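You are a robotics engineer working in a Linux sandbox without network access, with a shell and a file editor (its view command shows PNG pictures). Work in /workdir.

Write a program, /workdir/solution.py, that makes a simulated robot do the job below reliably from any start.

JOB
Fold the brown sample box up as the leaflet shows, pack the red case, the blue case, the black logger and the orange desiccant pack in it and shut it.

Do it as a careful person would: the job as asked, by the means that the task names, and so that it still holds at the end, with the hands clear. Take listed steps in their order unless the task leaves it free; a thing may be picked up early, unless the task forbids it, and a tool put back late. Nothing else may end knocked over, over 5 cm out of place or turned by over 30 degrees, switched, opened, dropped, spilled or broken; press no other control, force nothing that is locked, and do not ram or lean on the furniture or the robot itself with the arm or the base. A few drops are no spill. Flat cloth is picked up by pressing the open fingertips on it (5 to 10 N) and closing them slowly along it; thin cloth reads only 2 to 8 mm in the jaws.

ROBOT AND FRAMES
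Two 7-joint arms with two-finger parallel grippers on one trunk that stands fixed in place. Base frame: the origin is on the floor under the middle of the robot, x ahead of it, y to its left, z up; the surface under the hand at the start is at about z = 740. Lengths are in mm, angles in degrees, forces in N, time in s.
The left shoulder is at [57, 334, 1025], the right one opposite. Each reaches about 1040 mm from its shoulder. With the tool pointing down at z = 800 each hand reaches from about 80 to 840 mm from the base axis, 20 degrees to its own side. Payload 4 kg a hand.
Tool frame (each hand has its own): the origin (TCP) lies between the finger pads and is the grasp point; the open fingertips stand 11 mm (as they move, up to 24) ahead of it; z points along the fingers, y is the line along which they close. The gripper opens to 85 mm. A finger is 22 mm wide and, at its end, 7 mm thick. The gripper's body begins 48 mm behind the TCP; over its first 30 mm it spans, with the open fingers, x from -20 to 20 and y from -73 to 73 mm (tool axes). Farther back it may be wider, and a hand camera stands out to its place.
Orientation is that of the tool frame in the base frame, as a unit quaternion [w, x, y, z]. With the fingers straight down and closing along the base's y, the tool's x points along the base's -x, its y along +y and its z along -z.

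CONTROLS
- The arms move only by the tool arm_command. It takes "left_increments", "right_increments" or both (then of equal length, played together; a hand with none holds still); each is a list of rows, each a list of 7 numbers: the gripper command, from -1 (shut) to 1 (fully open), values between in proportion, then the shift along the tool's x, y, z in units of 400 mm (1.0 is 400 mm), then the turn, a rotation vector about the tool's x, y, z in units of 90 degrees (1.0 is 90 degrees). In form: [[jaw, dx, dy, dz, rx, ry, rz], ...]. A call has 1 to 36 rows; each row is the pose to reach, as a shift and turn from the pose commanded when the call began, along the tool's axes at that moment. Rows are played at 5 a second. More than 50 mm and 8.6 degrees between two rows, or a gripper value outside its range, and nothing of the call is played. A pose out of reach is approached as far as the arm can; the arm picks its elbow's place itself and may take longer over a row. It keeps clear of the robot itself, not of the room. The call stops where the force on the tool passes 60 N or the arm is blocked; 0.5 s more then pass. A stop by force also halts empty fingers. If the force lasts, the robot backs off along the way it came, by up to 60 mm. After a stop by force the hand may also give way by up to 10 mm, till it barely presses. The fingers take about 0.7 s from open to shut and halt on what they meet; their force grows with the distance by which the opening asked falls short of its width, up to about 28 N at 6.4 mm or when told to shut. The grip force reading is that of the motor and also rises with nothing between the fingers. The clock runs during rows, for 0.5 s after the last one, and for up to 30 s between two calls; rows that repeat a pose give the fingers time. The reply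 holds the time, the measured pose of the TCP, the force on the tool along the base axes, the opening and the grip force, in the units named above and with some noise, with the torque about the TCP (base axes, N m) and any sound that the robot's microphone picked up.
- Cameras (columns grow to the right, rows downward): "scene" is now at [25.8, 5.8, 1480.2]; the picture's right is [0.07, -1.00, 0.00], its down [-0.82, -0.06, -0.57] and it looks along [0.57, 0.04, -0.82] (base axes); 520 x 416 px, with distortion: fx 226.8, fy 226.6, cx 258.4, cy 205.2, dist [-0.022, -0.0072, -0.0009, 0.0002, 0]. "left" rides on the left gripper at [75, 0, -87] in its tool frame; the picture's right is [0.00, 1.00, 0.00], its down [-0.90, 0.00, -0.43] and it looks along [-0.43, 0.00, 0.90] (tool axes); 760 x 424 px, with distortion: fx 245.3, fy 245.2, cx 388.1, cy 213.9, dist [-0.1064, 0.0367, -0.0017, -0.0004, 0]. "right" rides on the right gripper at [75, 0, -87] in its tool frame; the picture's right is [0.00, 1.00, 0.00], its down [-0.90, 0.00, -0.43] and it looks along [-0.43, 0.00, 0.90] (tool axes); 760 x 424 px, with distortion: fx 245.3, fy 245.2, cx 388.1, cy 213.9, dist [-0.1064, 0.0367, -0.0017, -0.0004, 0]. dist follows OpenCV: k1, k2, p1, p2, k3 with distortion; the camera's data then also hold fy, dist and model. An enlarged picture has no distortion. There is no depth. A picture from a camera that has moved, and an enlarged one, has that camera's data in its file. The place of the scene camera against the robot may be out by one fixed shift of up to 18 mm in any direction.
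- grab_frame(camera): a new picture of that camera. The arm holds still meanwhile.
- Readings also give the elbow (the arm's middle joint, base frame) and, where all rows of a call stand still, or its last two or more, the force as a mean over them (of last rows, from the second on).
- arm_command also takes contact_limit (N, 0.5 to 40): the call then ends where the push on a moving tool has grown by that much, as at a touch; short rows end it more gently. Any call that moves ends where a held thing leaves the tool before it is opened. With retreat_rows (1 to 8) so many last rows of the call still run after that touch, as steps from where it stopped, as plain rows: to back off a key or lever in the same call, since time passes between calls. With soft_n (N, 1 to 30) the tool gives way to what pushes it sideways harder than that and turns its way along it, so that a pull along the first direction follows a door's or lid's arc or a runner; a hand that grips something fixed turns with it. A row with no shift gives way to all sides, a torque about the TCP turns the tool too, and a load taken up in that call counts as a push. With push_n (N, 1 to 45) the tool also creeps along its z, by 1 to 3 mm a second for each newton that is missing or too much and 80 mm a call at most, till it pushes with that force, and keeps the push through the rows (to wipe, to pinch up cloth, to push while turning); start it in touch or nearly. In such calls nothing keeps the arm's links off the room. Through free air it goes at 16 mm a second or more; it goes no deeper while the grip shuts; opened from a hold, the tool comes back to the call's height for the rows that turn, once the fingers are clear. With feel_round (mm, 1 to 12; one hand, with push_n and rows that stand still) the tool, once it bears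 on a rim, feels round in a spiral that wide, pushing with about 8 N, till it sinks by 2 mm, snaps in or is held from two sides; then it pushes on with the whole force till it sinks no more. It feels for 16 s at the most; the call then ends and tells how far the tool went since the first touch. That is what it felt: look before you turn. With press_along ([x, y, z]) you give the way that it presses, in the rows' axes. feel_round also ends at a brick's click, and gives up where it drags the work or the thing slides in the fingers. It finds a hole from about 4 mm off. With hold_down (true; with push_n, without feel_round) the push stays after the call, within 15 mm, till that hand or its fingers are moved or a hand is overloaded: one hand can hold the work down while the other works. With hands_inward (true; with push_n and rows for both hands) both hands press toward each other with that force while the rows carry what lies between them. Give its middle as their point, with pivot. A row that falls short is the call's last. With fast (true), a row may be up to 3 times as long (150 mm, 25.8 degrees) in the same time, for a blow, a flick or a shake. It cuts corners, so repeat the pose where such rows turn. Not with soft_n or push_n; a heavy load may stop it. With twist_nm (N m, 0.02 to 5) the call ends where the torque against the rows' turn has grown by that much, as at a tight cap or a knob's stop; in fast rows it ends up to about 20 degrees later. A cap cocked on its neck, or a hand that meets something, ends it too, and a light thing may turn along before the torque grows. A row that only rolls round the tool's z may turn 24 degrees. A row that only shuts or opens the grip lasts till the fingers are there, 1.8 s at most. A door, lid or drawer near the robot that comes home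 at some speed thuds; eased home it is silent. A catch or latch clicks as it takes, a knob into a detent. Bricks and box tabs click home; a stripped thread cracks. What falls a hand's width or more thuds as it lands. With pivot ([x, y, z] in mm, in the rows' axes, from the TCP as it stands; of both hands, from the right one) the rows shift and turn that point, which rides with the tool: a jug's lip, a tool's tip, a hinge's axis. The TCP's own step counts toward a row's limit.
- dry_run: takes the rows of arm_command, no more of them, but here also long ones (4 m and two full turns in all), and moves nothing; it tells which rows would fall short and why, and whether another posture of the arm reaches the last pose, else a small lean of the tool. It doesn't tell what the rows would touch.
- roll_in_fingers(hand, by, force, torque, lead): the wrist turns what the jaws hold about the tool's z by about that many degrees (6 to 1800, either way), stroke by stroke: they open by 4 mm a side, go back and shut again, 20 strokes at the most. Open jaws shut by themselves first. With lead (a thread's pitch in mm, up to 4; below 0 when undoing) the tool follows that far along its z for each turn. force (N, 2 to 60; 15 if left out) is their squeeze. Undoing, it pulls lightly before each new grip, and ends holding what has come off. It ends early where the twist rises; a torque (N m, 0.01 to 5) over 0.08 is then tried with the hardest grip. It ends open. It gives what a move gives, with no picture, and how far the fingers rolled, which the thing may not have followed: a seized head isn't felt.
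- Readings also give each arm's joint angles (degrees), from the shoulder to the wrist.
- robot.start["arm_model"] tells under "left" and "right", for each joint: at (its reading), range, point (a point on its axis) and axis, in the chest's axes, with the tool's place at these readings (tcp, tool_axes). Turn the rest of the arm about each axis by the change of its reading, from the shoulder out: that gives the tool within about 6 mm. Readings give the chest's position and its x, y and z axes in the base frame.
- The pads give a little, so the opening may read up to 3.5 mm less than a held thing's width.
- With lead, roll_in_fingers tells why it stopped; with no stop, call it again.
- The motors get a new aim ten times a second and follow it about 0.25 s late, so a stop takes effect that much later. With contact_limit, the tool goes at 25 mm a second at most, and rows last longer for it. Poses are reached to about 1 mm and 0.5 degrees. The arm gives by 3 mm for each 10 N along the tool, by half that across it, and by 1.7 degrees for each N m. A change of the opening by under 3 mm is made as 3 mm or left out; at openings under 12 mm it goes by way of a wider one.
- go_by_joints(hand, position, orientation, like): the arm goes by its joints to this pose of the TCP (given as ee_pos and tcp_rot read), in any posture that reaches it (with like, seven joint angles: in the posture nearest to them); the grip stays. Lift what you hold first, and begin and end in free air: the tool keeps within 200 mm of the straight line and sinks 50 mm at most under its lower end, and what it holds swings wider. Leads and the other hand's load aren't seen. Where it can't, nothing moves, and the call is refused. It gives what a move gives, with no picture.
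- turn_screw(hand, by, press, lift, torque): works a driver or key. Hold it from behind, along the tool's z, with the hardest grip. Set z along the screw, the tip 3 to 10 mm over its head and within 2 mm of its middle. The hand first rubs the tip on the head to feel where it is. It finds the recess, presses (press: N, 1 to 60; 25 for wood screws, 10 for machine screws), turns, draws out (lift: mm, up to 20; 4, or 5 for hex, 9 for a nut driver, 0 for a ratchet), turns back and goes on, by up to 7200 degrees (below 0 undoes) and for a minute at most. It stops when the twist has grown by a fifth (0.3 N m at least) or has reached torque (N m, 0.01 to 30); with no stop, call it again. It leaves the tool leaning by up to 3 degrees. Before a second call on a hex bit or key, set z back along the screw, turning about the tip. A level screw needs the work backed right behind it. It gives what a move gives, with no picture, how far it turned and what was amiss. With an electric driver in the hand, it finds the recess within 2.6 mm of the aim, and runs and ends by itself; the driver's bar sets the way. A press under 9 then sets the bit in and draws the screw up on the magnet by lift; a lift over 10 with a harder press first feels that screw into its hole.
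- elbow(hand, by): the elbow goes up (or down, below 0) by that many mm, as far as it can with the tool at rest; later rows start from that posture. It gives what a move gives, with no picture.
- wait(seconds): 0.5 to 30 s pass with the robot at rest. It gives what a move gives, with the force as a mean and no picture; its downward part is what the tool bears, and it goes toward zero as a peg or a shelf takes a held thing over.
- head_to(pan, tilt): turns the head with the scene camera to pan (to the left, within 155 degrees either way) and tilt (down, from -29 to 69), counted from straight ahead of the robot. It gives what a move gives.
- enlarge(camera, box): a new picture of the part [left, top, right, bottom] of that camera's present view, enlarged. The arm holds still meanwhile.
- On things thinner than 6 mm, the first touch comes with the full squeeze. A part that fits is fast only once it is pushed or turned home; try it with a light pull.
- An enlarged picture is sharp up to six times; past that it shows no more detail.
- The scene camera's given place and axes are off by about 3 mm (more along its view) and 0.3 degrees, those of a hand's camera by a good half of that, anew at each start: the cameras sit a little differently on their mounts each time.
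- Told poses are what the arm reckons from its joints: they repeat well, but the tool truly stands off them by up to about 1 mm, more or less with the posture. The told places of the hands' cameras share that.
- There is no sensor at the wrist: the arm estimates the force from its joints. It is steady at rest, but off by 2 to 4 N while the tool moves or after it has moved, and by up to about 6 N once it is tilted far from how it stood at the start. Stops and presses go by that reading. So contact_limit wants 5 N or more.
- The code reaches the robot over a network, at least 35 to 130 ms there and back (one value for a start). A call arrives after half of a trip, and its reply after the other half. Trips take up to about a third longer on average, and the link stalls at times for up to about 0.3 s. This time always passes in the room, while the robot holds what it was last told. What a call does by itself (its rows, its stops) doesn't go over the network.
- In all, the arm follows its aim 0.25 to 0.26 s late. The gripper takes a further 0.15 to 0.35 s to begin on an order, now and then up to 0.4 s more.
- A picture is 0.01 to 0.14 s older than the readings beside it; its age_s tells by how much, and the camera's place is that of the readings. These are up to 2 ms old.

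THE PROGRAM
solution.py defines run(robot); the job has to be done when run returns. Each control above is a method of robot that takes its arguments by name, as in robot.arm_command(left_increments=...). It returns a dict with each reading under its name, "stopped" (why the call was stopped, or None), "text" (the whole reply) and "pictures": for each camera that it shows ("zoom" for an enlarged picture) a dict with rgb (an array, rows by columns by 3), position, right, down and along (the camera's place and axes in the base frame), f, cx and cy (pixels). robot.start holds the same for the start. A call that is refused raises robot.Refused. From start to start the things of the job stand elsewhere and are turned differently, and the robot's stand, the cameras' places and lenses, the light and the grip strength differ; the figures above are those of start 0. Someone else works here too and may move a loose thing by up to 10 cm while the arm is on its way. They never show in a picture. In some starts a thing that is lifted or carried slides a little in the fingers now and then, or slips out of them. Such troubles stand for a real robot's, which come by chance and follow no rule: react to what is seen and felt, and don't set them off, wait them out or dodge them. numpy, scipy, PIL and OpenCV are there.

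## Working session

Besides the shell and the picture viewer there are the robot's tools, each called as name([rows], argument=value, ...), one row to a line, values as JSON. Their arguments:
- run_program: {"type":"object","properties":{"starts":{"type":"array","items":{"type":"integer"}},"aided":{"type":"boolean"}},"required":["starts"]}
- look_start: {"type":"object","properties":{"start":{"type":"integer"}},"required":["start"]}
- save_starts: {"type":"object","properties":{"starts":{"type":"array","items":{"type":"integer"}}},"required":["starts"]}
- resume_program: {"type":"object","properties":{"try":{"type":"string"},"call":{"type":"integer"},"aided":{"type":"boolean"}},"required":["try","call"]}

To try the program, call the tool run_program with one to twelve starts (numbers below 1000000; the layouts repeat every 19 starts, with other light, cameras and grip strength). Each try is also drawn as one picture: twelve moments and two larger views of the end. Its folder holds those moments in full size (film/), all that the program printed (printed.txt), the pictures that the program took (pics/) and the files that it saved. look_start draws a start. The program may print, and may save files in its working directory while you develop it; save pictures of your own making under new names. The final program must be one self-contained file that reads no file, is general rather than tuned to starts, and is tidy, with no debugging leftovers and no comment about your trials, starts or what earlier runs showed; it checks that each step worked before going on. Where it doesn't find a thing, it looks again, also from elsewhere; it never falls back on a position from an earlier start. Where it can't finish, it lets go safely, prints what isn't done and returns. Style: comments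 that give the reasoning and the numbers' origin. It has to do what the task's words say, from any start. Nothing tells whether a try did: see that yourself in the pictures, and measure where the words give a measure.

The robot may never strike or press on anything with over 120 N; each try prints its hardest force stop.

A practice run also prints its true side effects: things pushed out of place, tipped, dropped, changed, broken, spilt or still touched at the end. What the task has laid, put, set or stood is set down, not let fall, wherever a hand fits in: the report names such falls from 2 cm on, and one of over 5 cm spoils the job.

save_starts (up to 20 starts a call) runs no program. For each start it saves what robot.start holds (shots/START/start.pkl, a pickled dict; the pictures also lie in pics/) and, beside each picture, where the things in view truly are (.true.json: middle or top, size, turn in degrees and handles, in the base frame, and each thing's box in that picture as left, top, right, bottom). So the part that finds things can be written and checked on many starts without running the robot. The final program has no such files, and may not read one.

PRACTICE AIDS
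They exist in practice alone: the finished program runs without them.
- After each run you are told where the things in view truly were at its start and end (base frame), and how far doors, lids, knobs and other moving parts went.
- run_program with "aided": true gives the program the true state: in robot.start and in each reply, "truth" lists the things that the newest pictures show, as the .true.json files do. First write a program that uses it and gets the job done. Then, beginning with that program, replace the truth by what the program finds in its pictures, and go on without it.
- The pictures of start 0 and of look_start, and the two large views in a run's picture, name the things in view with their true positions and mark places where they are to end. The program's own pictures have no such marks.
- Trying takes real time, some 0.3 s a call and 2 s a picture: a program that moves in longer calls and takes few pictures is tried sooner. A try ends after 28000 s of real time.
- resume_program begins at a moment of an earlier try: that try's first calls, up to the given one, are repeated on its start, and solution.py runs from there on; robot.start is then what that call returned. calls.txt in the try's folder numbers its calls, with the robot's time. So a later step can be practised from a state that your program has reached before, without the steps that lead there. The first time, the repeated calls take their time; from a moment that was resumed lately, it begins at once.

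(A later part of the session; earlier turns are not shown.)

run_program(starts=[101,102,103,104,105,106,107,108,109,110,111,112], aided=true)

```text
start 101: the program ran to its end; ended at 306 s after 220 calls; force stops 0; side effects: none; picture: runs/046_start101/film.png
truly, at the start (base frame, mm): brown sample box middle [362.0, -241.0, 741.0], turned -164.0 degrees; red case middle [687.0, 35.0, 755.0], turned 85.0 degrees; brown sample box inside top [363.0, -243.0, 743.0], turned -164.0 degrees; blue case middle [616.0, 44.0, 755.0], turned 78.0 degrees; black logger middle [544.0, 54.0, 754.0], turned 84.0 degrees; orange desiccant pack middle [473.0, 63.0, 755.0], turned 80.0 degrees; leaflet middle [655.0, -294.0, 873.0], turned -89.0 degrees; brown sample box left back ear middle [503.0, -309.0, 741.0], turned to 0.0 degrees (shut 90.0, open 0.0); brown sample box left lid wing middle [522.0, -412.0, 741.0], turned to 0.0 degrees (shut 90.0, open 0.0); brown sample box left side middle [473.0, -208.0, 741.0], turned to 0.0 degrees (shut 90.0, open 0.0); brown sample box back wall middle [392.0, -342.0, 741.0], turned to -0.0 degrees (shut 90.0, open 0.0); brown sample box lid middle [420.0, -439.0, 741.0], turned to 0.0 degrees (shut 90.0, open 0.0); goods board middle [580.0, 49.0, 743.0], turned 82.0 degrees; brown sample box lid flap middle [447.0, -531.0, 741.0], turned to 0.0 degrees (shut 90.0, open 0.0); manifold y valve middle [532.0, 329.0, 785.0], turned 90.0 degrees; brown sample box left front ear middle [443.0, -105.0, 741.0], turned to -0.0 degrees (shut 90.0, open 0.0)
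truly, at the end (base frame, mm): brown sample box middle [392.0, -221.0, 741.0], turned -179.0 degrees; red case middle [427.0, -252.0, 752.0], turned 1.0 degrees; brown sample box inside top [392.0, -223.0, 743.0], turned -179.0 degrees; blue case middle [428.0, -192.0, 752.0], turned 0.0 degrees; black logger middle [351.0, -197.0, 751.0], turned 2.0 degrees; orange desiccant pack middle [353.0, -254.0, 752.0], turned 1.0 degrees; brown sample box left side middle [507.0, -219.0, 742.0], turned to 0.0 degrees (shut 90.0, open 0.0); brown sample box back wall middle [394.0, -327.0, 741.0], turned to 0.0 degrees (shut 90.0, open 0.0); brown sample box front wall middle [390.0, -116.0, 742.0], turned to 0.0 degrees (shut 90.0, open 0.0); brown sample box left back ear middle [509.0, -324.0, 742.0], turned to 0.0 degrees (shut 90.0, open 0.0); brown sample box right side middle [276.0, -223.0, 742.0], turned to 0.0 degrees (shut 90.0, open 0.0); brown sample box wall top middle [389.0, -88.0, 742.0], turned to -0.1 degrees (shut 90.0, open 0.0); brown sample box lid middle [395.0, -428.0, 742.0], turned to -0.0 degrees (shut 90.0, open 0.0); brown sample box left front ear middle [505.0, -112.0, 742.0], turned to 0.0 degrees (shut 90.0, open 0.0); brown sample box lid flap middle [397.0, -524.0, 742.0], turned to -0.0 degrees (shut 90.0, open 0.0); brown sample box right back ear middle [278.0, -329.0, 742.0], turned to 0.1 degrees (shut 90.0, open 0.0)
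truly, parts that move: brown sample box left back ear turns from 90 (shut) to 0 (open) degrees: 0 at the start, 0 to 0 on the way, 0 at the end; brown sample box left lid wing turns from 90 (shut) to 0 (open) degrees: 0 at the start, 0 to 0.1 on the way, 0.1 at the end; brown sample box left side turns from 90 (shut) to 0 (open) degrees: 0 at the start, 0 to 0 on the way, 0 at the end; brown sample box back wall turns from 90 (shut) to 0 (open) degrees: -0 at the start, -0 to -0 on the way, 0 at the end; brown sample box lid turns from 90 (shut) to 0 (open) degrees: 0 at the start, 0 to 0 on the way, -0 at the end; brown sample box lid flap turns from 90 (shut) to 0 (open) degrees: 0 at the start, -0.1 to 0.1 on the way, -0 at the end; brown sample box left front ear turns from 90 (shut) to 0 (open) degrees: -0 at the start, -0 to -0 on the way, 0 at the end; brown sample box right lid wing turns from 90 (shut) to 0 (open) degrees: 0 at the start, 0 to 0.1 on the way, 0.1 at the end
packing the black logger: the jaws missed the black logger
packing the blue case: the blue case slipped out of the fingers
packing the red case: the red case slipped out of the fingers
finished 220

start 102: the program ran to its end; ended at 266 s after 187 calls; force stops 0; side effects: none; picture: runs/046_start102/film.png
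truly, at the start (base frame, mm): brown sample box middle [495.0, -130.0, 741.0], turned 167.0 degrees; red case middle [574.0, 129.0, 755.0], turned -86.0 degrees; brown sample box inside top [495.0, -131.0, 743.0], turned 167.0 degrees; blue case middle [646.0, 131.0, 755.0], turned -93.0 degrees; black logger middle [718.0, 132.0, 754.0], turned -87.0 degrees; orange desiccant pack middle [790.0, 134.0, 755.0], turned -91.0 degrees; brown sample box back wall middle [471.0, -233.0, 741.0], turned to -0.0 degrees (shut 90.0, open 0.0); brown sample box left back ear middle [584.0, -258.0, 741.0], turned to 0.0 degrees (shut 90.0, open 0.0); brown sample box inner wall middle [531.0, 26.0, 741.0], turned to 0.0 degrees (shut 90.0, open 0.0); brown sample box lid middle [449.0, -331.0, 741.0], turned to 0.0 degrees (shut 90.0, open 0.0); goods board middle [682.0, 131.0, 743.0], turned -89.0 degrees; brown sample box left side middle [608.0, -155.0, 741.0], turned to 0.0 degrees (shut 90.0, open 0.0); brown sample box right back ear middle [359.0, -206.0, 741.0], turned to 0.0 degrees (shut 90.0, open 0.0); brown sample box wall top middle [525.0, 0.0, 741.0], turned to -0.0 degrees (shut 90.0, open 0.0); manifold y valve middle [632.0, 429.0, 785.0], turned 90.0 degrees; brown sample box left lid wing middle [551.0, -357.0, 741.0], turned to 0.0 degrees (shut 90.0, open 0.0)
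truly, at the end (base frame, mm): brown sample box middle [455.0, -126.0, 741.0], turned 179.0 degrees; red case middle [493.0, -161.0, 752.0], turned 180.0 degrees; brown sample box inside top [455.0, -128.0, 743.0], turned 179.0 degrees; blue case middle [492.0, -100.0, 752.0], turned 180.0 degrees; black logger middle [416.0, -101.0, 751.0], turned -180.0 degrees; orange desiccant pack middle [416.0, -158.0, 752.0], turned 180.0 degrees; brown sample box lid flap middle [452.0, -428.0, 741.0], turned to -0.0 degrees (shut 90.0, open 0.0); brown sample box lid middle [453.0, -332.0, 742.0], turned to -0.0 degrees (shut 90.0, open 0.0); brown sample box right side middle [339.0, -125.0, 742.0], turned to 0.0 degrees (shut 90.0, open 0.0); brown sample box back wall middle [454.0, -232.0, 741.0], turned to 0.0 degrees (shut 90.0, open 0.0); brown sample box right back ear middle [338.0, -230.0, 742.0], turned to 0.0 degrees (shut 90.0, open 0.0); brown sample box left lid wing middle [558.0, -336.0, 742.0], turned to 0.0 degrees (shut 90.0, open 0.0); brown sample box right lid wing middle [347.0, -335.0, 742.0], turned to 0.0 degrees (shut 90.0, open 0.0); brown sample box front wall middle [456.0, -20.0, 742.0], turned to 0.0 degrees (shut 90.0, open 0.0); brown sample box right front ear middle [340.0, -18.0, 742.0], turned to 0.0 degrees (shut 90.0, open 0.0); brown sample box left side middle [570.0, -127.0, 742.0], turned to 0.0 degrees (shut 90.0, open 0.0)
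truly, parts that move: brown sample box back wall turns from 90 (shut) to 0 (open) degrees: -0 at the start, -0 to -0 on the way, 0 at the end; brown sample box left back ear turns from 90 (shut) to 0 (open) degrees: 0 at the start, 0 to 0 on the way, 0 at the end; brown sample box inner wall turns from 90 (shut) to 0 (open) degrees: 0 at the start, 0 to 0.2 on the way, 0.1 at the end; brown sample box lid turns from 90 (shut) to 0 (open) degrees: 0 at the start, 0 to 0 on the way, -0 at the end; brown sample box left side turns from 90 (shut) to 0 (open) degrees: 0 at the start, 0 to 0 on the way, 0 at the end; brown sample box right back ear turns from 90 (shut) to 0 (open) degrees: 0 at the start, 0 to 0 on the way, 0 at the end; brown sample box wall top turns from 90 (shut) to 0 (open) degrees: -0 at the start, -0.1 to -0 on the way, -0.1 at the end; brown sample box left lid wing turns from 90 (shut) to 0 (open) degrees: 0 at the start, 0 to 0 on the way, 0 at the end
finished 187

start 103: the program ran to its end; ended at 239 s after 139 calls; force stops 0; side effects: none; picture: runs/046_start103/film.png
truly, at the start (base frame, mm): brown sample box middle [491.0, -186.0, 741.0], turned -177.0 degrees; red case middle [558.0, 140.0, 755.0], turned -67.0 degrees; brown sample box inside top [491.0, -188.0, 743.0], turned -177.0 degrees; blue case middle [626.0, 164.0, 755.0], turned -74.0 degrees; black logger middle [693.0, 189.0, 754.0], turned -68.0 degrees; orange desiccant pack middle [761.0, 213.0, 755.0], turned -72.0 degrees; brown sample box left side middle [606.0, -180.0, 741.0], turned to 0.0 degrees (shut 90.0, open 0.0); brown sample box front wall middle [485.0, -80.0, 741.0], turned to -0.0 degrees (shut 90.0, open 0.0); brown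 sample box wall top middle [483.0, -53.0, 741.0], turned to -0.0 degrees (shut 90.0, open 0.0); brown sample box back wall middle [497.0, -292.0, 741.0], turned to -0.0 degrees (shut 90.0, open 0.0); brown sample box left front ear middle [600.0, -72.0, 741.0], turned to -0.0 degrees (shut 90.0, open 0.0); brown sample box right side middle [375.0, -193.0, 741.0], turned to 0.0 degrees (shut 90.0, open 0.0); brown sample box inner wall middle [482.0, -26.0, 741.0], turned to -0.0 degrees (shut 90.0, open 0.0); brown sample box left back ear middle [612.0, -285.0, 741.0], turned to 0.0 degrees (shut 90.0, open 0.0); brown sample box right front ear middle [369.0, -85.0, 741.0], turned to -0.0 degrees (shut 90.0, open 0.0); brown sample box right back ear middle [381.0, -298.0, 741.0], turned to 0.0 degrees (shut 90.0, open 0.0)
truly, at the end (base frame, mm): brown sample box middle [430.0, -174.0, 741.0], turned 179.0 degrees; red case middle [468.0, -209.0, 752.0], turned 180.0 degrees; brown sample box inside top [430.0, -176.0, 743.0], turned 179.0 degrees; blue case middle [469.0, -148.0, 752.0], turned 179.0 degrees; black logger middle [391.0, -147.0, 751.0], turned 179.0 degrees; orange desiccant pack middle [390.0, -206.0, 752.0], turned 180.0 degrees; brown sample box lid flap middle [426.0, -477.0, 741.0], turned to 0.0 degrees (shut 90.0, open 0.0); brown sample box lid middle [427.0, -381.0, 742.0], turned to -0.0 degrees (shut 90.0, open 0.0); brown sample box right side middle [314.0, -173.0, 742.0], turned to 0.0 degrees (shut 90.0, open 0.0); brown sample box back wall middle [428.0, -280.0, 742.0], turned to 0.0 degrees (shut 90.0, open 0.0); brown sample box right lid wing middle [322.0, -382.0, 742.0], turned to 0.1 degrees (shut 90.0, open 0.0);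 brown sample box right back ear middle [313.0, -278.0, 742.0], turned to 0.0 degrees (shut 90.0, open 0.0); brown sample box left lid wing middle [533.0, -385.0, 742.0], turned to 0.1 degrees (shut 90.0, open 0.0); brown sample box front wall middle [431.0, -69.0, 742.0], turned to 0.0 degrees (shut 90.0, open 0.0); brown sample box right front ear middle [316.0, -65.0, 742.0], turned to 0.0 degrees (shut 90.0, open 0.0); brown sample box left side middle [546.0, -176.0, 742.0], turned to 0.0 degrees (shut 90.0, open 0.0)
truly, parts that move: brown sample box left side turns from 90 (shut) to 0 (open) degrees: 0 at the start, 0 to 0 on the way, 0 at the end; brown sample box front wall turns from 90 (shut) to 0 (open) degrees: -0 at the start, -0 to -0 on the way, 0 at the end; brown sample box wall top turns from 90 (shut) to 0 (open) degrees: -0 at the start, -0.1 to -0 on the way, -0.1 at the end; brown sample box back wall turns from 90 (shut) to 0 (open) degrees: -0 at the start, -0 to -0 on the way, 0 at the end; brown sample box left front ear turns from 90 (shut) to 0 (open) degrees: -0 at the start, -0 to -0 on the way, 0 at the end; brown sample box right side turns from 90 (shut) to 0 (open) degrees: 0 at the start, 0 to 0 on the way, 0 at the end; brown sample box inner wall turns from 90 (shut) to 0 (open) degrees: -0 at the start, -0 to 0.1 on the way, 0.1 at the end; brown sample box left back ear turns from 90 (shut) to 0 (open) degrees: 0 at the start, 0 to 0 on the way, 0 at the end
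finished 139

start 104: the program ran to its end; ended at 289 s after 176 calls; force stops 0; side effects: none; picture: runs/046_start104/film.png
truly, at the start (base frame, mm): brown sample box middle [458.0, -215.0, 741.0], turned 169.0 degrees; red case middle [601.0, 157.0, 755.0], turned -106.0 degrees; brown sample box inside top [458.0, -217.0, 743.0], turned 169.0 degrees; blue case middle [669.0, 133.0, 755.0], turned -113.0 degrees; black logger middle [737.0, 109.0, 754.0], turned -107.0 degrees; orange desiccant pack middle [805.0, 85.0, 755.0], turned -111.0 degrees; brown sample box left side middle [572.0, -237.0, 741.0], turned to 0.0 degrees (shut 90.0, open 0.0); brown sample box back wall middle [439.0, -319.0, 741.0], turned to -0.0 degrees (shut 90.0, open 0.0); manifold y valve middle [632.0, 379.0, 785.0], turned 90.0 degrees; brown sample box left back ear middle [552.0, -340.0, 741.0], turned to 0.0 degrees (shut 90.0, open 0.0); brown sample box front wall middle [478.0, -111.0, 741.0], turned to -0.0 degrees (shut 90.0, open 0.0); brown sample box right side middle [345.0, -194.0, 741.0], turned to 0.0 degrees (shut 90.0, open 0.0); brown sample box left front ear middle [592.0, -131.0, 741.0], turned to -0.0 degrees (shut 90.0, open 0.0); brown sample box wall top middle [483.0, -84.0, 741.0], turned to -0.0 degrees (shut 90.0, open 0.0); brown sample box right back ear middle [325.0, -297.0, 741.0], turned to 0.0 degrees (shut 90.0, open 0.0); goods board middle [703.0, 121.0, 743.0], turned -109.0 degrees
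truly, at the end (base frame, mm): brown sample box middle [422.0, -194.0, 741.0], turned 179.0 degrees; red case middle [457.0, -229.0, 752.0], turned 179.0 degrees; brown sample box inside top [422.0, -196.0, 743.0], turned 179.0 degrees; blue case middle [461.0, -169.0, 752.0], turned 179.0 degrees; black logger middle [383.0, -168.0, 751.0], turned 179.0 degrees; orange desiccant pack middle [381.0, -225.0, 752.0], turned 179.0 degrees; brown sample box lid flap middle [417.0, -496.0, 742.0], turned to -0.0 degrees (shut 90.0, open 0.0); brown sample box lid middle [419.0, -400.0, 742.0], turned to -0.0 degrees (shut 90.0, open 0.0); brown sample box right side middle [306.0, -192.0, 742.0], turned to 0.0 degrees (shut 90.0, open 0.0); brown sample box back wall middle [420.0, -300.0, 741.0], turned to 0.0 degrees (shut 90.0, open 0.0); brown sample box right back ear middle [305.0, -297.0, 742.0], turned to 0.0 degrees (shut 90.0, open 0.0); brown sample box right lid wing middle [313.0, -402.0, 742.0], turned to 0.0 degrees (shut 90.0, open 0.0); brown sample box left lid wing middle [524.0, -405.0, 742.0], turned to 0.0 degrees (shut 90.0, open 0.0); brown sample box front wall middle [423.0, -88.0, 742.0], turned to 0.0 degrees (shut 90.0, open 0.0); brown sample box right front ear middle [308.0, -85.0, 742.0], turned to 0.0 degrees (shut 90.0, open 0.0); brown sample box left side middle [537.0, -196.0, 742.0], turned to 0.0 degrees (shut 90.0, open 0.0)
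truly, parts that move: brown sample box left side turns from 90 (shut) to 0 (open) degrees: 0 at the start, 0 to 0 on the way, 0 at the end; brown sample box back wall turns from 90 (shut) to 0 (open) degrees: -0 at the start, -0 to -0 on the way, 0 at the end; brown sample box left back ear turns from 90 (shut) to 0 (open) degrees: 0 at the start, 0 to 0 on the way, 0 at the end; brown sample box front wall turns from 90 (shut) to 0 (open) degrees: -0 at the start, -0 to -0 on the way, 0 at the end; brown sample box right side turns from 90 (shut) to 0 (open) degrees: 0 at the start, 0 to 0 on the way, 0 at the end; brown sample box left front ear turns from 90 (shut) to 0 (open) degrees: -0 at the start, -0 to -0 on the way, 0 at the end; brown sample box wall top turns from 90 (shut) to 0 (open) degrees: -0 at the start, -0.1 to -0 on the way, -0.1 at the end; brown sample box right back ear turns from 90 (shut) to 0 (open) degrees: 0 at the start, 0 to 0 on the way, 0 at the end
finished 176

start 105: the program ran to its end; ended at 232 s after 142 calls; force stops 0; side effects: none; picture: runs/046_start105/film.png
truly, at the start (base frame, mm): brown sample box middle [445.0, -183.0, 741.0], turned 149.0 degrees; red case middle [432.0, 126.0, 755.0], turned -74.0 degrees; brown sample box inside top [445.0, -184.0, 743.0], turned 149.0 degrees; blue case middle [502.0, 143.0, 755.0], turned -81.0 degrees; black logger middle [572.0, 159.0, 754.0], turned -75.0 degrees; orange desiccant pack middle [642.0, 176.0, 755.0], turned -79.0 degrees; manifold y valve middle [582.0, 429.0, 785.0], turned 90.0 degrees; brown sample box left side middle [545.0, -242.0, 741.0], turned to 0.0 degrees (shut 90.0, open 0.0); manifold y valve middle [682.0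, 429.0, 785.0], turned 90.0 degrees; brown sample box left front ear middle [600.0, -149.0, 741.0], turned to -0.0 degrees (shut 90.0, open 0.0); manifold y valve middle [582.0, 501.0, 785.0], turned 90.0 degrees; brown sample box front wall middle [499.0, -92.0, 741.0], turned to -0.0 degrees (shut 90.0, open 0.0); brown sample box left back ear middle [491.0, -332.0, 741.0], turned to 0.0 degrees (shut 90.0, open 0.0); brown sample box back wall middle [391.0, -274.0, 741.0], turned to -0.0 degrees (shut 90.0, open 0.0); leaflet middle [739.0, -205.0, 873.0], turned -88.0 degrees; brown sample box wall top middle [513.0, -68.0, 741.0], turned to -0.0 degrees (shut 90.0, open 0.0)
truly, at the end (base frame, mm): brown sample box middle [431.0, -178.0, 741.0], turned 179.0 degrees; red case middle [466.0, -210.0, 752.0], turned 179.0 degrees; brown sample box inside top [431.0, -180.0, 743.0], turned 179.0 degrees; blue case middle [470.0, -149.0, 752.0], turned 178.0 degrees; black logger middle [393.0, -151.0, 751.0], turned 179.0 degrees; orange desiccant pack middle [395.0, -210.0, 752.0], turned 179.0 degrees; brown sample box lid flap middle [425.0, -481.0, 742.0], turned to -0.0 degrees (shut 90.0, open 0.0); brown sample box lid middle [427.0, -385.0, 742.0], turned to -0.0 degrees (shut 90.0, open 0.0); brown sample box right side middle [315.0, -176.0, 742.0], turned to 0.0 degrees (shut 90.0, open 0.0); brown sample box back wall middle [429.0, -284.0, 742.0], turned to 0.0 degrees (shut 90.0, open 0.0); brown sample box right back ear middle [313.0, -281.0, 742.0], turned to 0.0 degrees (shut 90.0, open 0.0); brown sample box left lid wing middle [532.0, -390.0, 742.0], turned to 0.1 degrees (shut 90.0, open 0.0); brown sample box right lid wing middle [321.0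, -386.0, 742.0], turned to 0.1 degrees (shut 90.0, open 0.0); brown sample box front wall middle [433.0, -73.0, 742.0], turned to 0.0 degrees (shut 90.0, open 0.0); brown sample box right front ear middle [317.0, -69.0, 742.0], turned to 0.0 degrees (shut 90.0, open 0.0); brown sample box left side middle [546.0, -180.0, 742.0], turned to 0.0 degrees (shut 90.0, open 0.0)
truly, parts that move: brown sample box left side turns from 90 (shut) to 0 (open) degrees: 0 at the start, 0 to 0 on the way, 0 at the end; brown sample box left front ear turns from 90 (shut) to 0 (open) degrees: -0 at the start, -0 to -0 on the way, 0 at the end; brown sample box front wall turns from 90 (shut) to 0 (open) degrees: -0 at the start, -0 to -0 on the way, 0 at the end; brown sample box left back ear turns from 90 (shut) to 0 (open) degrees: 0 at the start, 0 to 0.1 on the way, 0.1 at the end; brown sample box back wall turns from 90 (shut) to 0 (open) degrees: -0 at the start, -0 to -0 on the way, 0 at the end; brown sample box wall top turns from 90 (shut) to 0 (open) degrees: -0 at the start, -0.2 to -0 on the way, -0.1 at the end; brown sample box inner wall turns from 90 (shut) to 0 (open) degrees: 0 at the start, 0 to 0.2 on the way, 0.1 at the end; brown sample box right side turns from 90 (shut) to 0 (open) degrees: 0 at the start, 0 to 0 on the way, 0 at the end
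finished 142

start 106: the program ran to its end; ended at 222 s after 140 calls; force stops 0; side effects: none; picture: runs/046_start106/film.png
truly, at the start (base frame, mm): brown sample box middle [402.0, -173.0, 741.0], turned 157.0 degrees; red case middle [420.0, 86.0, 755.0], turned -64.0 degrees; brown sample box inside top [401.0, -174.0, 743.0], turned 157.0 degrees; blue case middle [486.0, 114.0, 755.0], turned -71.0 degrees; black logger middle [552.0, 142.0, 754.0], turned -65.0 degrees; orange desiccant pack middle [618.0, 171.0, 755.0], turned -69.0 degrees; manifold y valve middle [582.0, 379.0, 785.0], turned 90.0 degrees; brown sample box front wall middle [444.0, -76.0, 741.0], turned to -0.0 degrees (shut 90.0, open 0.0); goods board middle [519.0, 128.0, 743.0], turned -67.0 degrees; brown sample box wall top middle [455.0, -50.0, 741.0], turned to -0.0 degrees (shut 90.0, open 0.0); brown sample box left side middle [508.0, -219.0, 741.0], turned to 0.0 degrees (shut 90.0, open 0.0); manifold y valve middle [582.0, 451.0, 785.0], turned 90.0 degrees; brown sample box left front ear middle [551.0, -120.0, 741.0], turned to -0.0 degrees (shut 90.0, open 0.0); brown sample box inner wall middle [466.0, -26.0, 741.0], turned to -0.0 degrees (shut 90.0, open 0.0); manifold y valve middle [682.0, 379.0, 785.0], turned 90.0 degrees; brown sample box right side middle [296.0, -127.0, 741.0], turned to 0.0 degrees (shut 90.0, open 0.0)
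truly, at the end (base frame, mm): brown sample box middle [419.0, -190.0, 741.0], turned 180.0 degrees; red case middle [455.0, -222.0, 752.0], turned 0.0 degrees; brown sample box inside top [419.0, -192.0, 743.0], turned 180.0 degrees; blue case middle [457.0, -163.0, 752.0], turned 179.0 degrees; black logger middle [379.0, -164.0, 751.0], turned 180.0 degrees; orange desiccant pack middle [382.0, -222.0, 752.0], turned 180.0 degrees; brown sample box lid flap middle [417.0, -492.0, 741.0], turned to -0.0 degrees (shut 90.0, open 0.0); brown sample box lid middle [417.0, -396.0, 742.0], turned to -0.0 degrees (shut 90.0, open 0.0); brown sample box right side middle [303.0, -190.0, 742.0], turned to 0.1 degrees (shut 90.0, open 0.0); brown sample box back wall middle [418.0, -296.0, 742.0], turned to 0.0 degrees (shut 90.0, open 0.0); brown sample box right back ear middle [303.0, -295.0, 742.0], turned to 0.0 degrees (shut 90.0, open 0.0); brown sample box left lid wing middle [523.0, -400.0, 742.0], turned to 0.1 degrees (shut 90.0, open 0.0); brown sample box right lid wing middle [312.0, -399.0, 742.0], turned to 0.1 degrees (shut 90.0, open 0.0); brown sample box front wall middle [419.0, -84.0, 742.0], turned to 0.0 degrees (shut 90.0, open 0.0); brown sample box right front ear middle [304.0, -82.0, 742.0], turned to 0.0 degrees (shut 90.0, open 0.0); brown sample box left side middle [534.0, -191.0, 742.0], turned to 0.0 degrees (shut 90.0, open 0.0)
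truly, parts that move: brown sample box front wall turns from 90 (shut) to 0 (open) degrees: -0 at the start, -0 to -0 on the way, 0 at the end; brown sample box wall top turns from 90 (shut) to 0 (open) degrees: -0 at the start, -0.1 to -0 on the way, -0.1 at the end; brown sample box left side turns from 90 (shut) to 0 (open) degrees: 0 at the start, 0 to 0 on the way, 0 at the end; brown sample box left front ear turns from 90 (shut) to 0 (open) degrees: -0 at the start, -0 to -0 on the way, 0 at the end; brown sample box inner wall turns from 90 (shut) to 0 (open) degrees: -0 at the start, -0 to 0.1 on the way, 0.1 at the end; brown sample box right side turns from 90 (shut) to 0 (open) degrees: 0 at the start, 0 to 0.1 on the way, 0.1 at the end; brown sample box back wall turns from 90 (shut) to 0 (open) degrees: -0 at the start, -0 to -0 on the way, 0 at the end; brown sample box right front ear turns from 90 (shut) to 0 (open) degrees: -0 at the start, -0 to -0 on the way, 0 at the end
finished 140

start 107: the program ran to its end; ended at 245 s after 169 calls; force stops 0; side effects: none; picture: runs/046_start107/film.png
truly, at the start (base frame, mm): brown sample box middle [501.0, -159.0, 741.0], turned 163.0 degrees; red case middle [341.0, 157.0, 755.0], turned -63.0 degrees; brown sample box inside top [500.0, -160.0, 743.0], turned 163.0 degrees; blue case middle [407.0, 186.0, 755.0], turned -70.0 degrees; black logger middle [473.0, 214.0, 754.0], turned -64.0 degrees; orange desiccant pack middle [539.0, 243.0, 755.0], turned -68.0 degrees; brown sample box right front ear middle [422.0, -22.0, 741.0], turned to -0.0 degrees (shut 90.0, open 0.0); brown sample box right side middle [390.0, -124.0, 741.0], turned to 0.0 degrees (shut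 90.0, open 0.0); brown sample box front wall middle [532.0, -58.0, 741.0], turned to -0.0 degrees (shut 90.0, open 0.0); brown sample box wall top middle [540.0, -32.0, 741.0], turned to -0.0 degrees (shut 90.0, open 0.0); brown sample box inner wall middle [548.0, -6.0, 741.0], turned to 0.0 degrees (shut 90.0, open 0.0); manifold y valve middle [582.0, 429.0, 785.0], turned 90.0 degrees; brown sample box right back ear middle [359.0, -225.0, 741.0], turned to 0.0 degrees (shut 90.0, open 0.0); brown sample box back wall middle [469.0, -260.0, 741.0], turned to -0.0 degrees (shut 90.0, open 0.0); brown sample box left front ear middle [643.0, -90.0, 741.0], turned to -0.0 degrees (shut 90.0, open 0.0); brown sample box left side middle [611.0, -193.0, 741.0], turned to 0.0 degrees (shut 90.0, open 0.0)
truly, at the end (base frame, mm): brown sample box middle [444.0, -150.0, 741.0], turned 180.0 degrees; red case middle [479.0, -182.0, 752.0], turned 179.0 degrees; brown sample box inside top [444.0, -151.0, 743.0], turned 180.0 degrees; blue case middle [483.0, -123.0, 752.0], turned 179.0 degrees; black logger middle [405.0, -123.0, 751.0], turned 179.0 degrees; orange desiccant pack middle [407.0, -181.0, 752.0], turned 179.0 degrees; brown sample box lid flap middle [442.0, -452.0, 742.0], turned to -0.0 degrees (shut 90.0, open 0.0); brown sample box lid middle [443.0, -356.0, 742.0], turned to -0.0 degrees (shut 90.0, open 0.0); brown sample box back wall middle [443.0, -255.0, 741.0], turned to 0.0 degrees (shut 90.0, open 0.0); brown sample box left side middle [560.0, -151.0, 742.0], turned to 0.0 degrees (shut 90.0, open 0.0); brown sample box left back ear middle [559.0, -256.0, 742.0], turned to 0.0 degrees (shut 90.0, open 0.0); brown sample box right lid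 wing middle [337.0, -358.0, 742.0], turned to 0.1 degrees (shut 90.0, open 0.0); brown sample box left lid wing middle [548.0, -360.0, 742.0], turned to 0.0 degrees (shut 90.0, open 0.0); brown sample box front wall middle [445.0, -44.0, 742.0], turned to 0.0 degrees (shut 90.0, open 0.0); brown sample box right side middle [329.0, -149.0, 742.0], turned to 0.0 degrees (shut 90.0, open 0.0); brown sample box left front ear middle [561.0, -43.0, 742.0], turned to 0.0 degrees (shut 90.0, open 0.0)
truly, parts that move: brown sample box right front ear turns from 90 (shut) to 0 (open) degrees: -0 at the start, -0 to -0 on the way, 0 at the end; brown sample box right side turns from 90 (shut) to 0 (open) degrees: 0 at the start, 0 to 0 on the way, 0 at the end; brown sample box front wall turns from 90 (shut) to 0 (open) degrees: -0 at the start, -0.1 to -0 on the way, 0 at the end; brown sample box wall top turns from 90 (shut) to 0 (open) degrees: -0 at the start, -0.2 to -0 on the way, -0.1 at the end; brown sample box inner wall turns from 90 (shut) to 0 (open) degrees: 0 at the start, 0 to 0.2 on the way, 0.1 at the end; brown sample box right back ear turns from 90 (shut) to 0 (open) degrees: 0 at the start, 0 to 0 on the way, 0 at the end; brown sample box back wall turns from 90 (shut) to 0 (open) degrees: -0 at the start, -0 to -0 on the way, 0 at the end; brown sample box left front ear turns from 90 (shut) to 0 (open) degrees: -0 at the start, -0 to -0 on the way, 0 at the end
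finished 169

start 108: the program ran to its end; ended at 213 s after 137 calls; force stops 0; side effects: none; picture: runs/046_start108/film.png
truly, at the start (base frame, mm): brown sample box middle [459.0, -264.0, 741.0], turned 164.0 degrees; red case middle [383.0, 114.0, 755.0], turned -98.0 degrees; brown sample box inside top [459.0, -265.0, 743.0], turned 164.0 degrees; blue case middle [454.0, 100.0, 755.0], turned -105.0 degrees; black logger middle [524.0, 86.0, 754.0], turned -99.0 degrees; orange desiccant pack middle [595.0, 73.0, 755.0], turned -103.0 degrees; goods board middle [489.0, 93.0, 743.0], turned -101.0 degrees; brown sample box back wall middle [430.0, -366.0, 741.0], turned to -0.0 degrees (shut 90.0, open 0.0); manifold y valve middle [582.0, 329.0, 785.0], turned 90.0 degrees; brown sample box left side middle [571.0, -296.0, 741.0], turned to 0.0 degrees (shut 90.0, open 0.0); brown sample box right side middle [348.0, -232.0, 741.0], turned to 0.0 degrees (shut 90.0, open 0.0); brown sample box left back ear middle [541.0, -397.0, 741.0], turned to 0.0 degrees (shut 90.0, open 0.0); brown sample box right back ear middle [319.0, -333.0, 741.0], turned to 0.0 degrees (shut 90.0, open 0.0); brown sample box front wall middle [489.0, -162.0, 741.0], turned to -0.0 degrees (shut 90.0, open 0.0); brown sample box lid middle [403.0, -462.0, 741.0], turned to 0.0 degrees (shut 90.0, open 0.0); brown sample box wall top middle [496.0, -136.0, 741.0], turned to -0.0 degrees (shut 90.0, open 0.0)
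truly, at the end (base frame, mm): brown sample box middle [415.0, -206.0, 741.0], turned 179.0 degrees; red case middle [449.0, -238.0, 752.0], turned 179.0 degrees; brown sample box inside top [415.0, -208.0, 743.0], turned 179.0 degrees; blue case middle [455.0, -178.0, 752.0], turned 178.0 degrees; black logger middle [375.0, -179.0, 751.0], turned 179.0 degrees; orange desiccant pack middle [376.0, -237.0, 752.0], turned 179.0 degrees; brown sample box lid flap middle [409.0, -508.0, 742.0], turned to -0.0 degrees (shut 90.0, open 0.0); brown sample box lid middle [411.0, -412.0, 742.0], turned to -0.0 degrees (shut 90.0, open 0.0); brown sample box right side middle [299.0, -204.0, 742.0], turned to 0.1 degrees (shut 90.0, open 0.0); brown sample box back wall middle [413.0, -312.0, 741.0], turned to 0.0 degrees (shut 90.0, open 0.0); brown sample box right back ear middle [297.0, -309.0, 742.0], turned to 0.0 degrees (shut 90.0, open 0.0); brown sample box right lid wing middle [305.0, -414.0, 742.0], turned to 0.1 degrees (shut 90.0, open 0.0); brown sample box left lid wing middle [516.0, -417.0, 742.0], turned to 0.1 degrees (shut 90.0, open 0.0); brown sample box front wall middle [417.0, -100.0, 742.0], turned to 0.0 degrees (shut 90.0, open 0.0); brown sample box right front ear middle [301.0, -97.0, 742.0], turned to 0.0 degrees (shut 90.0, open 0.0); brown sample box left side middle [530.0, -208.0, 742.0], turned to 0.0 degrees (shut 90.0, open 0.0)
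truly, parts that move: brown sample box back wall turns from 90 (shut) to 0 (open) degrees: -0 at the start, -0 to -0 on the way, 0 at the end; brown sample box left side turns from 90 (shut) to 0 (open) degrees: 0 at the start, 0 to 0 on the way, 0 at the end; brown sample box right side turns from 90 (shut) to 0 (open) degrees: 0 at the start, 0 to 0.1 on the way, 0.1 at the end; brown sample box left back ear turns from 90 (shut) to 0 (open) degrees: 0 at the start, 0 to 0 on the way, 0 at the end; brown sample box right back ear turns from 90 (shut) to 0 (open) degrees: 0 at the start, 0 to 0 on the way, 0 at the end; brown sample box front wall turns from 90 (shut) to 0 (open) degrees: -0 at the start, -0 to -0 on the way, 0 at the end; brown sample box lid turns from 90 (shut) to 0 (open) degrees: 0 at the start, 0 to 0 on the way, -0 at the end; brown sample box wall top turns from 90 (shut) to 0 (open) degrees: -0 at the start, -0.1 to -0 on the way, -0.1 at the end
finished 137

start 109: the program ran to its end; ended at 203 s after 119 calls; force stops 0; side effects: none; picture: runs/046_start109/film.png
truly, at the start (base frame, mm): brown sample box middle [461.0, -169.0, 741.0], turned 179.0 degrees; red case middle [357.0, 148.0, 755.0], turned -78.0 degrees; brown sample box inside top [461.0, -171.0, 743.0], turned 179.0 degrees; blue case middle [428.0, 159.0, 755.0], turned -85.0 degrees; black logger middle [499.0, 170.0, 754.0], turned -79.0 degrees; orange desiccant pack middle [571.0, 180.0, 755.0], turned -83.0 degrees; leaflet middle [721.0, -207.0, 873.0], turned -87.0 degrees; brown sample box left side middle [576.0, -171.0, 741.0], turned to 0.0 degrees (shut 90.0, open 0.0); brown sample box left front ear middle [578.0,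 -63.0, 741.0], turned to -0.0 degrees (shut 90.0, open 0.0); brown sample box front wall middle [462.0, -63.0, 741.0], turned to -0.0 degrees (shut 90.0, open 0.0); goods board middle [464.0, 164.0, 743.0], turned -81.0 degrees; brown sample box wall top middle [463.0, -36.0, 741.0], turned to -0.0 degrees (shut 90.0, open 0.0); brown sample box left back ear middle [575.0, -276.0, 741.0], turned to 0.0 degrees (shut 90.0, open 0.0); brown sample box back wall middle [459.0, -275.0, 741.0], turned to -0.0 degrees (shut 90.0, open 0.0); brown sample box inner wall middle [463.0, -9.0, 741.0], turned to 0.0 degrees (shut 90.0, open 0.0); manifold y valve middle [582.0, 429.0, 785.0], turned 90.0 degrees
truly, at the end (base frame, mm): brown sample box middle [433.0, -165.0, 741.0], turned 179.0 degrees; red case middle [467.0, -197.0, 752.0], turned 179.0 degrees; brown sample box inside top [432.0, -167.0, 743.0], turned 179.0 degrees; blue case middle [470.0, -136.0, 752.0], turned 178.0 degrees; black logger middle [393.0, -138.0, 751.0], turned 179.0 degrees; orange desiccant pack middle [393.0, -195.0, 752.0], turned 179.0 degrees; brown sample box lid flap middle [426.0, -467.0, 742.0], turned to -0.0 degrees (shut 90.0, open 0.0); brown sample box lid middle [428.0, -371.0, 742.0], turned to -0.0 degrees (shut 90.0, open 0.0); brown sample box back wall middle [430.0, -271.0, 742.0], turned to 0.0 degrees (shut 90.0, open 0.0); brown sample box left side middle [548.0, -168.0, 742.0], turned to 0.0 degrees (shut 90.0, open 0.0); brown sample box left back ear middle [546.0, -273.0, 742.0], turned to 0.0 degrees (shut 90.0, open 0.0); brown sample box right lid wing middle [323.0, -372.0, 742.0], turned to 0.0 degrees (shut 90.0, open 0.0); brown sample box left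 lid wing middle [534.0, -377.0, 742.0], turned to 0.0 degrees (shut 90.0, open 0.0); brown sample box front wall middle [435.0, -59.0, 742.0], turned to 0.0 degrees (shut 90.0, open 0.0); brown sample box right side middle [317.0, -163.0, 742.0], turned to 0.0 degrees (shut 90.0, open 0.0); brown sample box left front ear middle [550.0, -60.0, 742.0], turned to 0.0 degrees (shut 90.0, open 0.0)
truly, parts that move: brown sample box left side turns from 90 (shut) to 0 (open) degrees: 0 at the start, 0 to 0 on the way, 0 at the end; brown sample box left front ear turns from 90 (shut) to 0 (open) degrees: -0 at the start, -0 to -0 on the way, 0 at the end; brown sample box front wall turns from 90 (shut) to 0 (open) degrees: -0 at the start, -0 to -0 on the way, 0 at the end; brown sample box wall top turns from 90 (shut) to 0 (open) degrees: -0 at the start, -0.1 to -0 on the way, -0.1 at the end; brown sample box left back ear turns from 90 (shut) to 0 (open) degrees: 0 at the start, 0 to 0 on the way, 0 at the end; brown sample box back wall turns from 90 (shut) to 0 (open) degrees: -0 at the start, -0 to -0 on the way, 0 at the end; brown sample box inner wall turns from 90 (shut) to 0 (open) degrees: 0 at the start, 0 to 0.1 on the way, 0.1 at the end; brown sample box right side turns from 90 (shut) to 0 (open) degrees: 0 at the start, 0 to 0 on the way, 0 at the end
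finished 119

start 110: the program ran to its end; ended at 198 s after 123 calls; force stops 0; side effects: none; picture: runs/046_start110/film.png
truly, at the start (base frame, mm): brown sample box middle [358.0, -205.0, 741.0], turned 172.0 degrees; red case middle [588.0, 73.0, 755.0], turned 97.0 degrees; brown sample box inside top [358.0, -206.0, 743.0], turned 172.0 degrees; blue case middle [516.0, 68.0, 755.0], turned 90.0 degrees; black logger middle [445.0, 64.0, 754.0], turned 96.0 degrees; orange desiccant pack middle [373.0, 59.0, 755.0], turned 92.0 degrees; leaflet middle [656.0, -283.0, 873.0], turned -104.0 degrees; manifold y valve middle [532.0, 329.0, 785.0], turned 90.0 degrees; brown sample box left side middle [473.0, -220.0, 741.0], turned to 0.0 degrees (shut 90.0, open 0.0); goods board middle [480.0, 66.0, 743.0], turned 94.0 degrees; manifold y valve middle [632.0, 329.0, 785.0], turned 90.0 degrees; brown sample box left front ear middle [487.0, -114.0, 741.0], turned to -0.0 degrees (shut 90.0, open 0.0); brown sample box left back ear middle [458.0, -325.0, 741.0], turned to 0.0 degrees (shut 90.0, open 0.0); manifold y valve middle [532.0, 401.0, 785.0], turned 90.0 degrees; brown sample box front wall middle [373.0, -100.0, 741.0], turned to -0.0 degrees (shut 90.0, open 0.0); valve board middle [585.0, 365.0, 751.0], turned -90.0 degrees
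truly, at the end (base frame, mm): brown sample box middle [385.0, -226.0, 741.0], turned 180.0 degrees; red case middle [425.0, -259.0, 752.0], turned 0.0 degrees; brown sample box inside top [385.0, -228.0, 743.0], turned 180.0 degrees; blue case middle [424.0, -198.0, 752.0], turned -1.0 degrees; black logger middle [347.0, -200.0, 751.0], turned 0.0 degrees; orange desiccant pack middle [347.0, -258.0, 752.0], turned 0.0 degrees; brown sample box lid flap middle [385.0, -528.0, 742.0], turned to -0.1 degrees (shut 90.0, open 0.0); brown sample box lid middle [385.0, -432.0, 742.0], turned to 0.0 degrees (shut 90.0, open 0.0); brown sample box left side middle [501.0, -226.0, 742.0], turned to 0.0 degrees (shut 90.0, open 0.0); brown sample box back wall middle [385.0, -332.0, 741.0], turned to 0.0 degrees (shut 90.0, open 0.0); brown sample box left lid wing middle [491.0, -435.0, 742.0], turned to 0.1 degrees (shut 90.0, open 0.0); brown sample box front wall middle [385.0, -120.0, 742.0], turned to 0.1 degrees (shut 90.0, open 0.0); brown sample box left back ear middle [501.0, -331.0, 742.0], turned to 0.0 degrees (shut 90.0, open 0.0); brown sample box right lid wing middle [280.0, -435.0, 742.0], turned to 0.1 degrees (shut 90.0, open 0.0); brown sample box right side middle [270.0, -226.0, 742.0], turned to 0.0 degrees (shut 90.0, open 0.0); brown sample box wall top middle [386.0, -93.0, 742.0], turned to -0.1 degrees (shut 90.0, open 0.0)
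truly, parts that move: brown sample box left side turns from 90 (shut) to 0 (open) degrees: 0 at the start, 0 to 0 on the way, 0 at the end; brown sample box left front ear turns from 90 (shut) to 0 (open) degrees: -0 at the start, -0 to -0 on the way, 0 at the end; brown sample box left back ear turns from 90 (shut) to 0 (open) degrees: 0 at the start, 0 to 0 on the way, 0 at the end; brown sample box front wall turns from 90 (shut) to 0 (open) degrees: -0 at the start, -0 to 0.1 on the way, 0.1 at the end; brown sample box back wall turns from 90 (shut) to 0 (open) degrees: -0 at the start, -0 to -0 on the way, 0 at the end; brown sample box wall top turns from 90 (shut) to 0 (open) degrees: -0 at the start, -0.1 to -0 on the way, -0.1 at the end; brown sample box inner wall turns from 90 (shut) to 0 (open) degrees: -0 at the start, -0 to 0.1 on the way, 0.1 at the end; brown sample box lid flap turns from 90 (shut) to 0 (open) degrees: 0 at the start, -0.1 to 0 on the way, -0.1 at the end
finished 123

start 111: the program ran to its end; ended at 234 s after 157 calls; force stops 0; side effects: none; picture: runs/046_start111/film.png
truly, at the start (base frame, mm): brown sample box middle [501.0, -171.0, 741.0], turned 179.0 degrees; red case middle [456.0, 88.0, 755.0], turned -88.0 degrees; brown sample box inside top [501.0, -173.0, 743.0], turned 179.0 degrees; blue case middle [528.0, 87.0, 755.0], turned -95.0 degrees; black logger middle [600.0, 86.0, 754.0], turned -89.0 degrees; orange desiccant pack middle [672.0, 85.0, 755.0], turned -93.0 degrees; goods board middle [564.0, 86.0, 743.0], turned -91.0 degrees; manifold y valve middle [632.0, 379.0, 785.0], turned 90.0 degrees; brown sample box inner wall middle [504.0, -11.0, 741.0], turned to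 0.0 degrees (shut 90.0, open 0.0); brown sample box back wall middle [499.0, -277.0, 741.0], turned to -0.0 degrees (shut 90.0, open 0.0); brown sample box wall top middle [504.0, -38.0, 741.0], turned to -0.0 degrees (shut 90.0, open 0.0); brown sample box right back ear middle [383.0, -274.0, 741.0], turned to 0.0 degrees (shut 90.0, open 0.0); brown sample box right side middle [385.0, -169.0, 741.0], turned to 0.0 degrees (shut 90.0, open 0.0); brown sample box left back ear middle [614.0, -279.0, 741.0], turned to 0.0 degrees (shut 90.0, open 0.0); brown sample box left side middle [617.0, -174.0, 741.0], turned to 0.0 degrees (shut 90.0, open 0.0); manifold y valve middle [632.0, 451.0, 785.0], turned 90.0 degrees
truly, at the end (base frame, mm): brown sample box middle [431.0, -174.0, 741.0], turned 180.0 degrees; red case middle [465.0, -207.0, 752.0], turned -180.0 degrees; brown sample box inside top [431.0, -176.0, 743.0], turned 180.0 degrees; blue case middle [468.0, -146.0, 752.0], turned -180.0 degrees; black logger middle [390.0, -146.0, 751.0], turned -180.0 degrees; orange desiccant pack middle [390.0, -204.0, 752.0], turned -180.0 degrees; brown sample box right side middle [315.0, -174.0, 742.0], turned to 0.0 degrees (shut 90.0, open 0.0); brown sample box back wall middle [431.0, -280.0, 741.0], turned to 0.0 degrees (shut 90.0, open 0.0); brown sample box right back ear middle [315.0, -279.0, 742.0], turned to 0.0 degrees (shut 90.0, open 0.0); brown sample box front wall middle [431.0, -69.0, 742.0], turned to 0.0 degrees (shut 90.0, open 0.0); brown sample box lid middle [431.0, -381.0, 742.0], turned to -0.0 degrees (shut 90.0, open 0.0); brown sample box right front ear middle [316.0, -67.0, 742.0], turned to 0.0 degrees (shut 90.0, open 0.0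); brown sample box lid flap middle [430.0, -477.0, 741.0], turned to -0.0 degrees (shut 90.0, open 0.0); brown sample box left side middle [547.0, -175.0, 741.0], turned to 0.0 degrees (shut 90.0, open 0.0); brown sample box wall top middle [432.0, -41.0, 742.0], turned to -0.1 degrees (shut 90.0, open 0.0); brown sample box left back ear middle [546.0, -280.0, 742.0], turned to 0.0 degrees (shut 90.0, open 0.0)
truly, parts that move: brown sample box inner wall turns from 90 (shut) to 0 (open) degrees: 0 at the start, 0 to 0.1 on the way, 0.1 at the end; brown sample box back wall turns from 90 (shut) to 0 (open) degrees: -0 at the start, -0 to -0 on the way, 0 at the end; brown sample box wall top turns from 90 (shut) to 0 (open) degrees: -0 at the start, -0.1 to -0 on the way, -0.1 at the end; brown sample box right back ear turns from 90 (shut) to 0 (open) degrees: 0 at the start, 0 to 0 on the way, 0 at the end; brown sample box right side turns from 90 (shut) to 0 (open) degrees: 0 at the start, 0 to 0 on the way, 0 at the end; brown sample box left back ear turns from 90 (shut) to 0 (open) degrees: 0 at the start, 0 to 0 on the way, 0 at the end; brown sample box left side turns from 90 (shut) to 0 (open) degrees: 0 at the start, 0 to 0 on the way, 0 at the end; brown sample box lid turns from 90 (shut) to 0 (open) degrees: 0 at the start, 0 to 0 on the way, -0 at the end
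packing the orange pack: the fingers landed on something by the orange pack
finished 157

start 112: the program ran to its end; ended at 205 s after 117 calls; force stops 0; side effects: none; picture: runs/046_start112/film.png
truly, at the start (base frame, mm): brown sample box middle [381.0, -164.0, 741.0], turned -169.0 degrees; red case middle [271.0, 187.0, 755.0], turned -80.0 degrees; brown sample box inside top [381.0, -166.0, 743.0], turned -169.0 degrees; blue case middle [342.0, 195.0, 755.0], turned -87.0 degrees; black logger middle [414.0, 203.0, 754.0], turned -81.0 degrees; orange desiccant pack middle [485.0, 212.0, 755.0], turned -85.0 degrees; manifold y valve middle [532.0, 429.0, 785.0], turned 90.0 degrees; manifold y valve middle [532.0, 501.0, 785.0], turned 90.0 degrees; manifold y valve middle [632.0, 429.0, 785.0], turned 90.0 degrees; manifold y valve middle [632.0, 501.0, 785.0], turned 90.0 degrees; brown sample box left front ear middle [474.0, -37.0, 741.0], turned to -0.0 degrees (shut 90.0, open 0.0); valve board middle [585.0, 465.0, 751.0], turned -90.0 degrees; leaflet middle [669.0, -165.0, 873.0], turned -86.0 degrees; brown sample box left side middle [494.0, -143.0, 741.0], turned to 0.0 degrees (shut 90.0, open 0.0); brown sample box front wall middle [361.0, -60.0, 741.0], turned to -0.0 degrees (shut 90.0, open 0.0); brown sample box wall top middle [356.0, -34.0, 741.0], turned to -0.0 degrees (shut 90.0, open 0.0)
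truly, at the end (base frame, mm): brown sample box middle [403.0, -205.0, 741.0], turned -180.0 degrees; red case middle [440.0, -236.0, 752.0], turned -180.0 degrees; brown sample box inside top [403.0, -207.0, 743.0], turned -180.0 degrees; blue case middle [442.0, -176.0, 752.0], turned 179.0 degrees; black logger middle [364.0, -179.0, 751.0], turned -179.0 degrees; orange desiccant pack middle [366.0, 30.0, 749.0], turned -123.0 degrees; brown sample box left side middle [519.0, -205.0, 742.0], turned to 0.0 degrees (shut 90.0, open 0.0); brown sample box back wall middle [403.0, -311.0, 741.0], turned to 0.0 degrees (shut 90.0, open 0.0); brown sample box left back ear middle [519.0, -310.0, 742.0], turned to 0.0 degrees (shut 90.0, open 0.0); brown sample box front wall middle [403.0, -99.0, 742.0], turned to 0.0 degrees (shut 90.0, open 0.0); brown sample box right side middle [288.0, -205.0, 742.0], turned to 0.0 degrees (shut 90.0, open 0.0); brown sample box lid middle [404.0, -411.0, 742.0], turned to 0.0 degrees (shut 90.0, open 0.0); brown sample box left front ear middle [518.0, -97.0, 742.0], turned to 0.0 degrees (shut 90.0, open 0.0); brown sample box wall top middle [403.0, -72.0, 742.0], turned to -0.1 degrees (shut 90.0, open 0.0); brown sample box lid flap middle [404.0, -507.0, 742.0], turned to -0.0 degrees (shut 90.0, open 0.0); brown sample box right back ear middle [288.0, -310.0, 742.0], turned to 0.0 degrees (shut 90.0, open 0.0)
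truly, parts that move: brown sample box left front ear turns from 90 (shut) to 0 (open) degrees: -0 at the start, -0 to -0 on the way, 0 at the end; brown sample box left side turns from 90 (shut) to 0 (open) degrees: 0 at the start, 0 to 0 on the way, 0 at the end; brown sample box front wall turns from 90 (shut) to 0 (open) degrees: -0 at the start, -0 to -0 on the way, 0 at the end; brown sample box wall top turns from 90 (shut) to 0 (open) degrees: -0 at the start, -0.1 to -0 on the way, -0.1 at the end; brown sample box inner wall turns from 90 (shut) to 0 (open) degrees: 0 at the start, 0 to 0.1 on the way, 0.1 at the end; brown sample box lid flap turns from 90 (shut) to 0 (open) degrees: 0 at the start, -0.1 to 0 on the way, -0 at the end; brown sample box right lid wing turns from 90 (shut) to 0 (open) degrees: 0 at the start, 0 to 0 on the way, 0 at the end; brown sample box lid turns from 90 (shut) to 0 (open) degrees: 0 at the start, 0 to 0 on the way, 0 at the end
packing the orange pack: the orange pack slipped out of the fingers
finished 117
```

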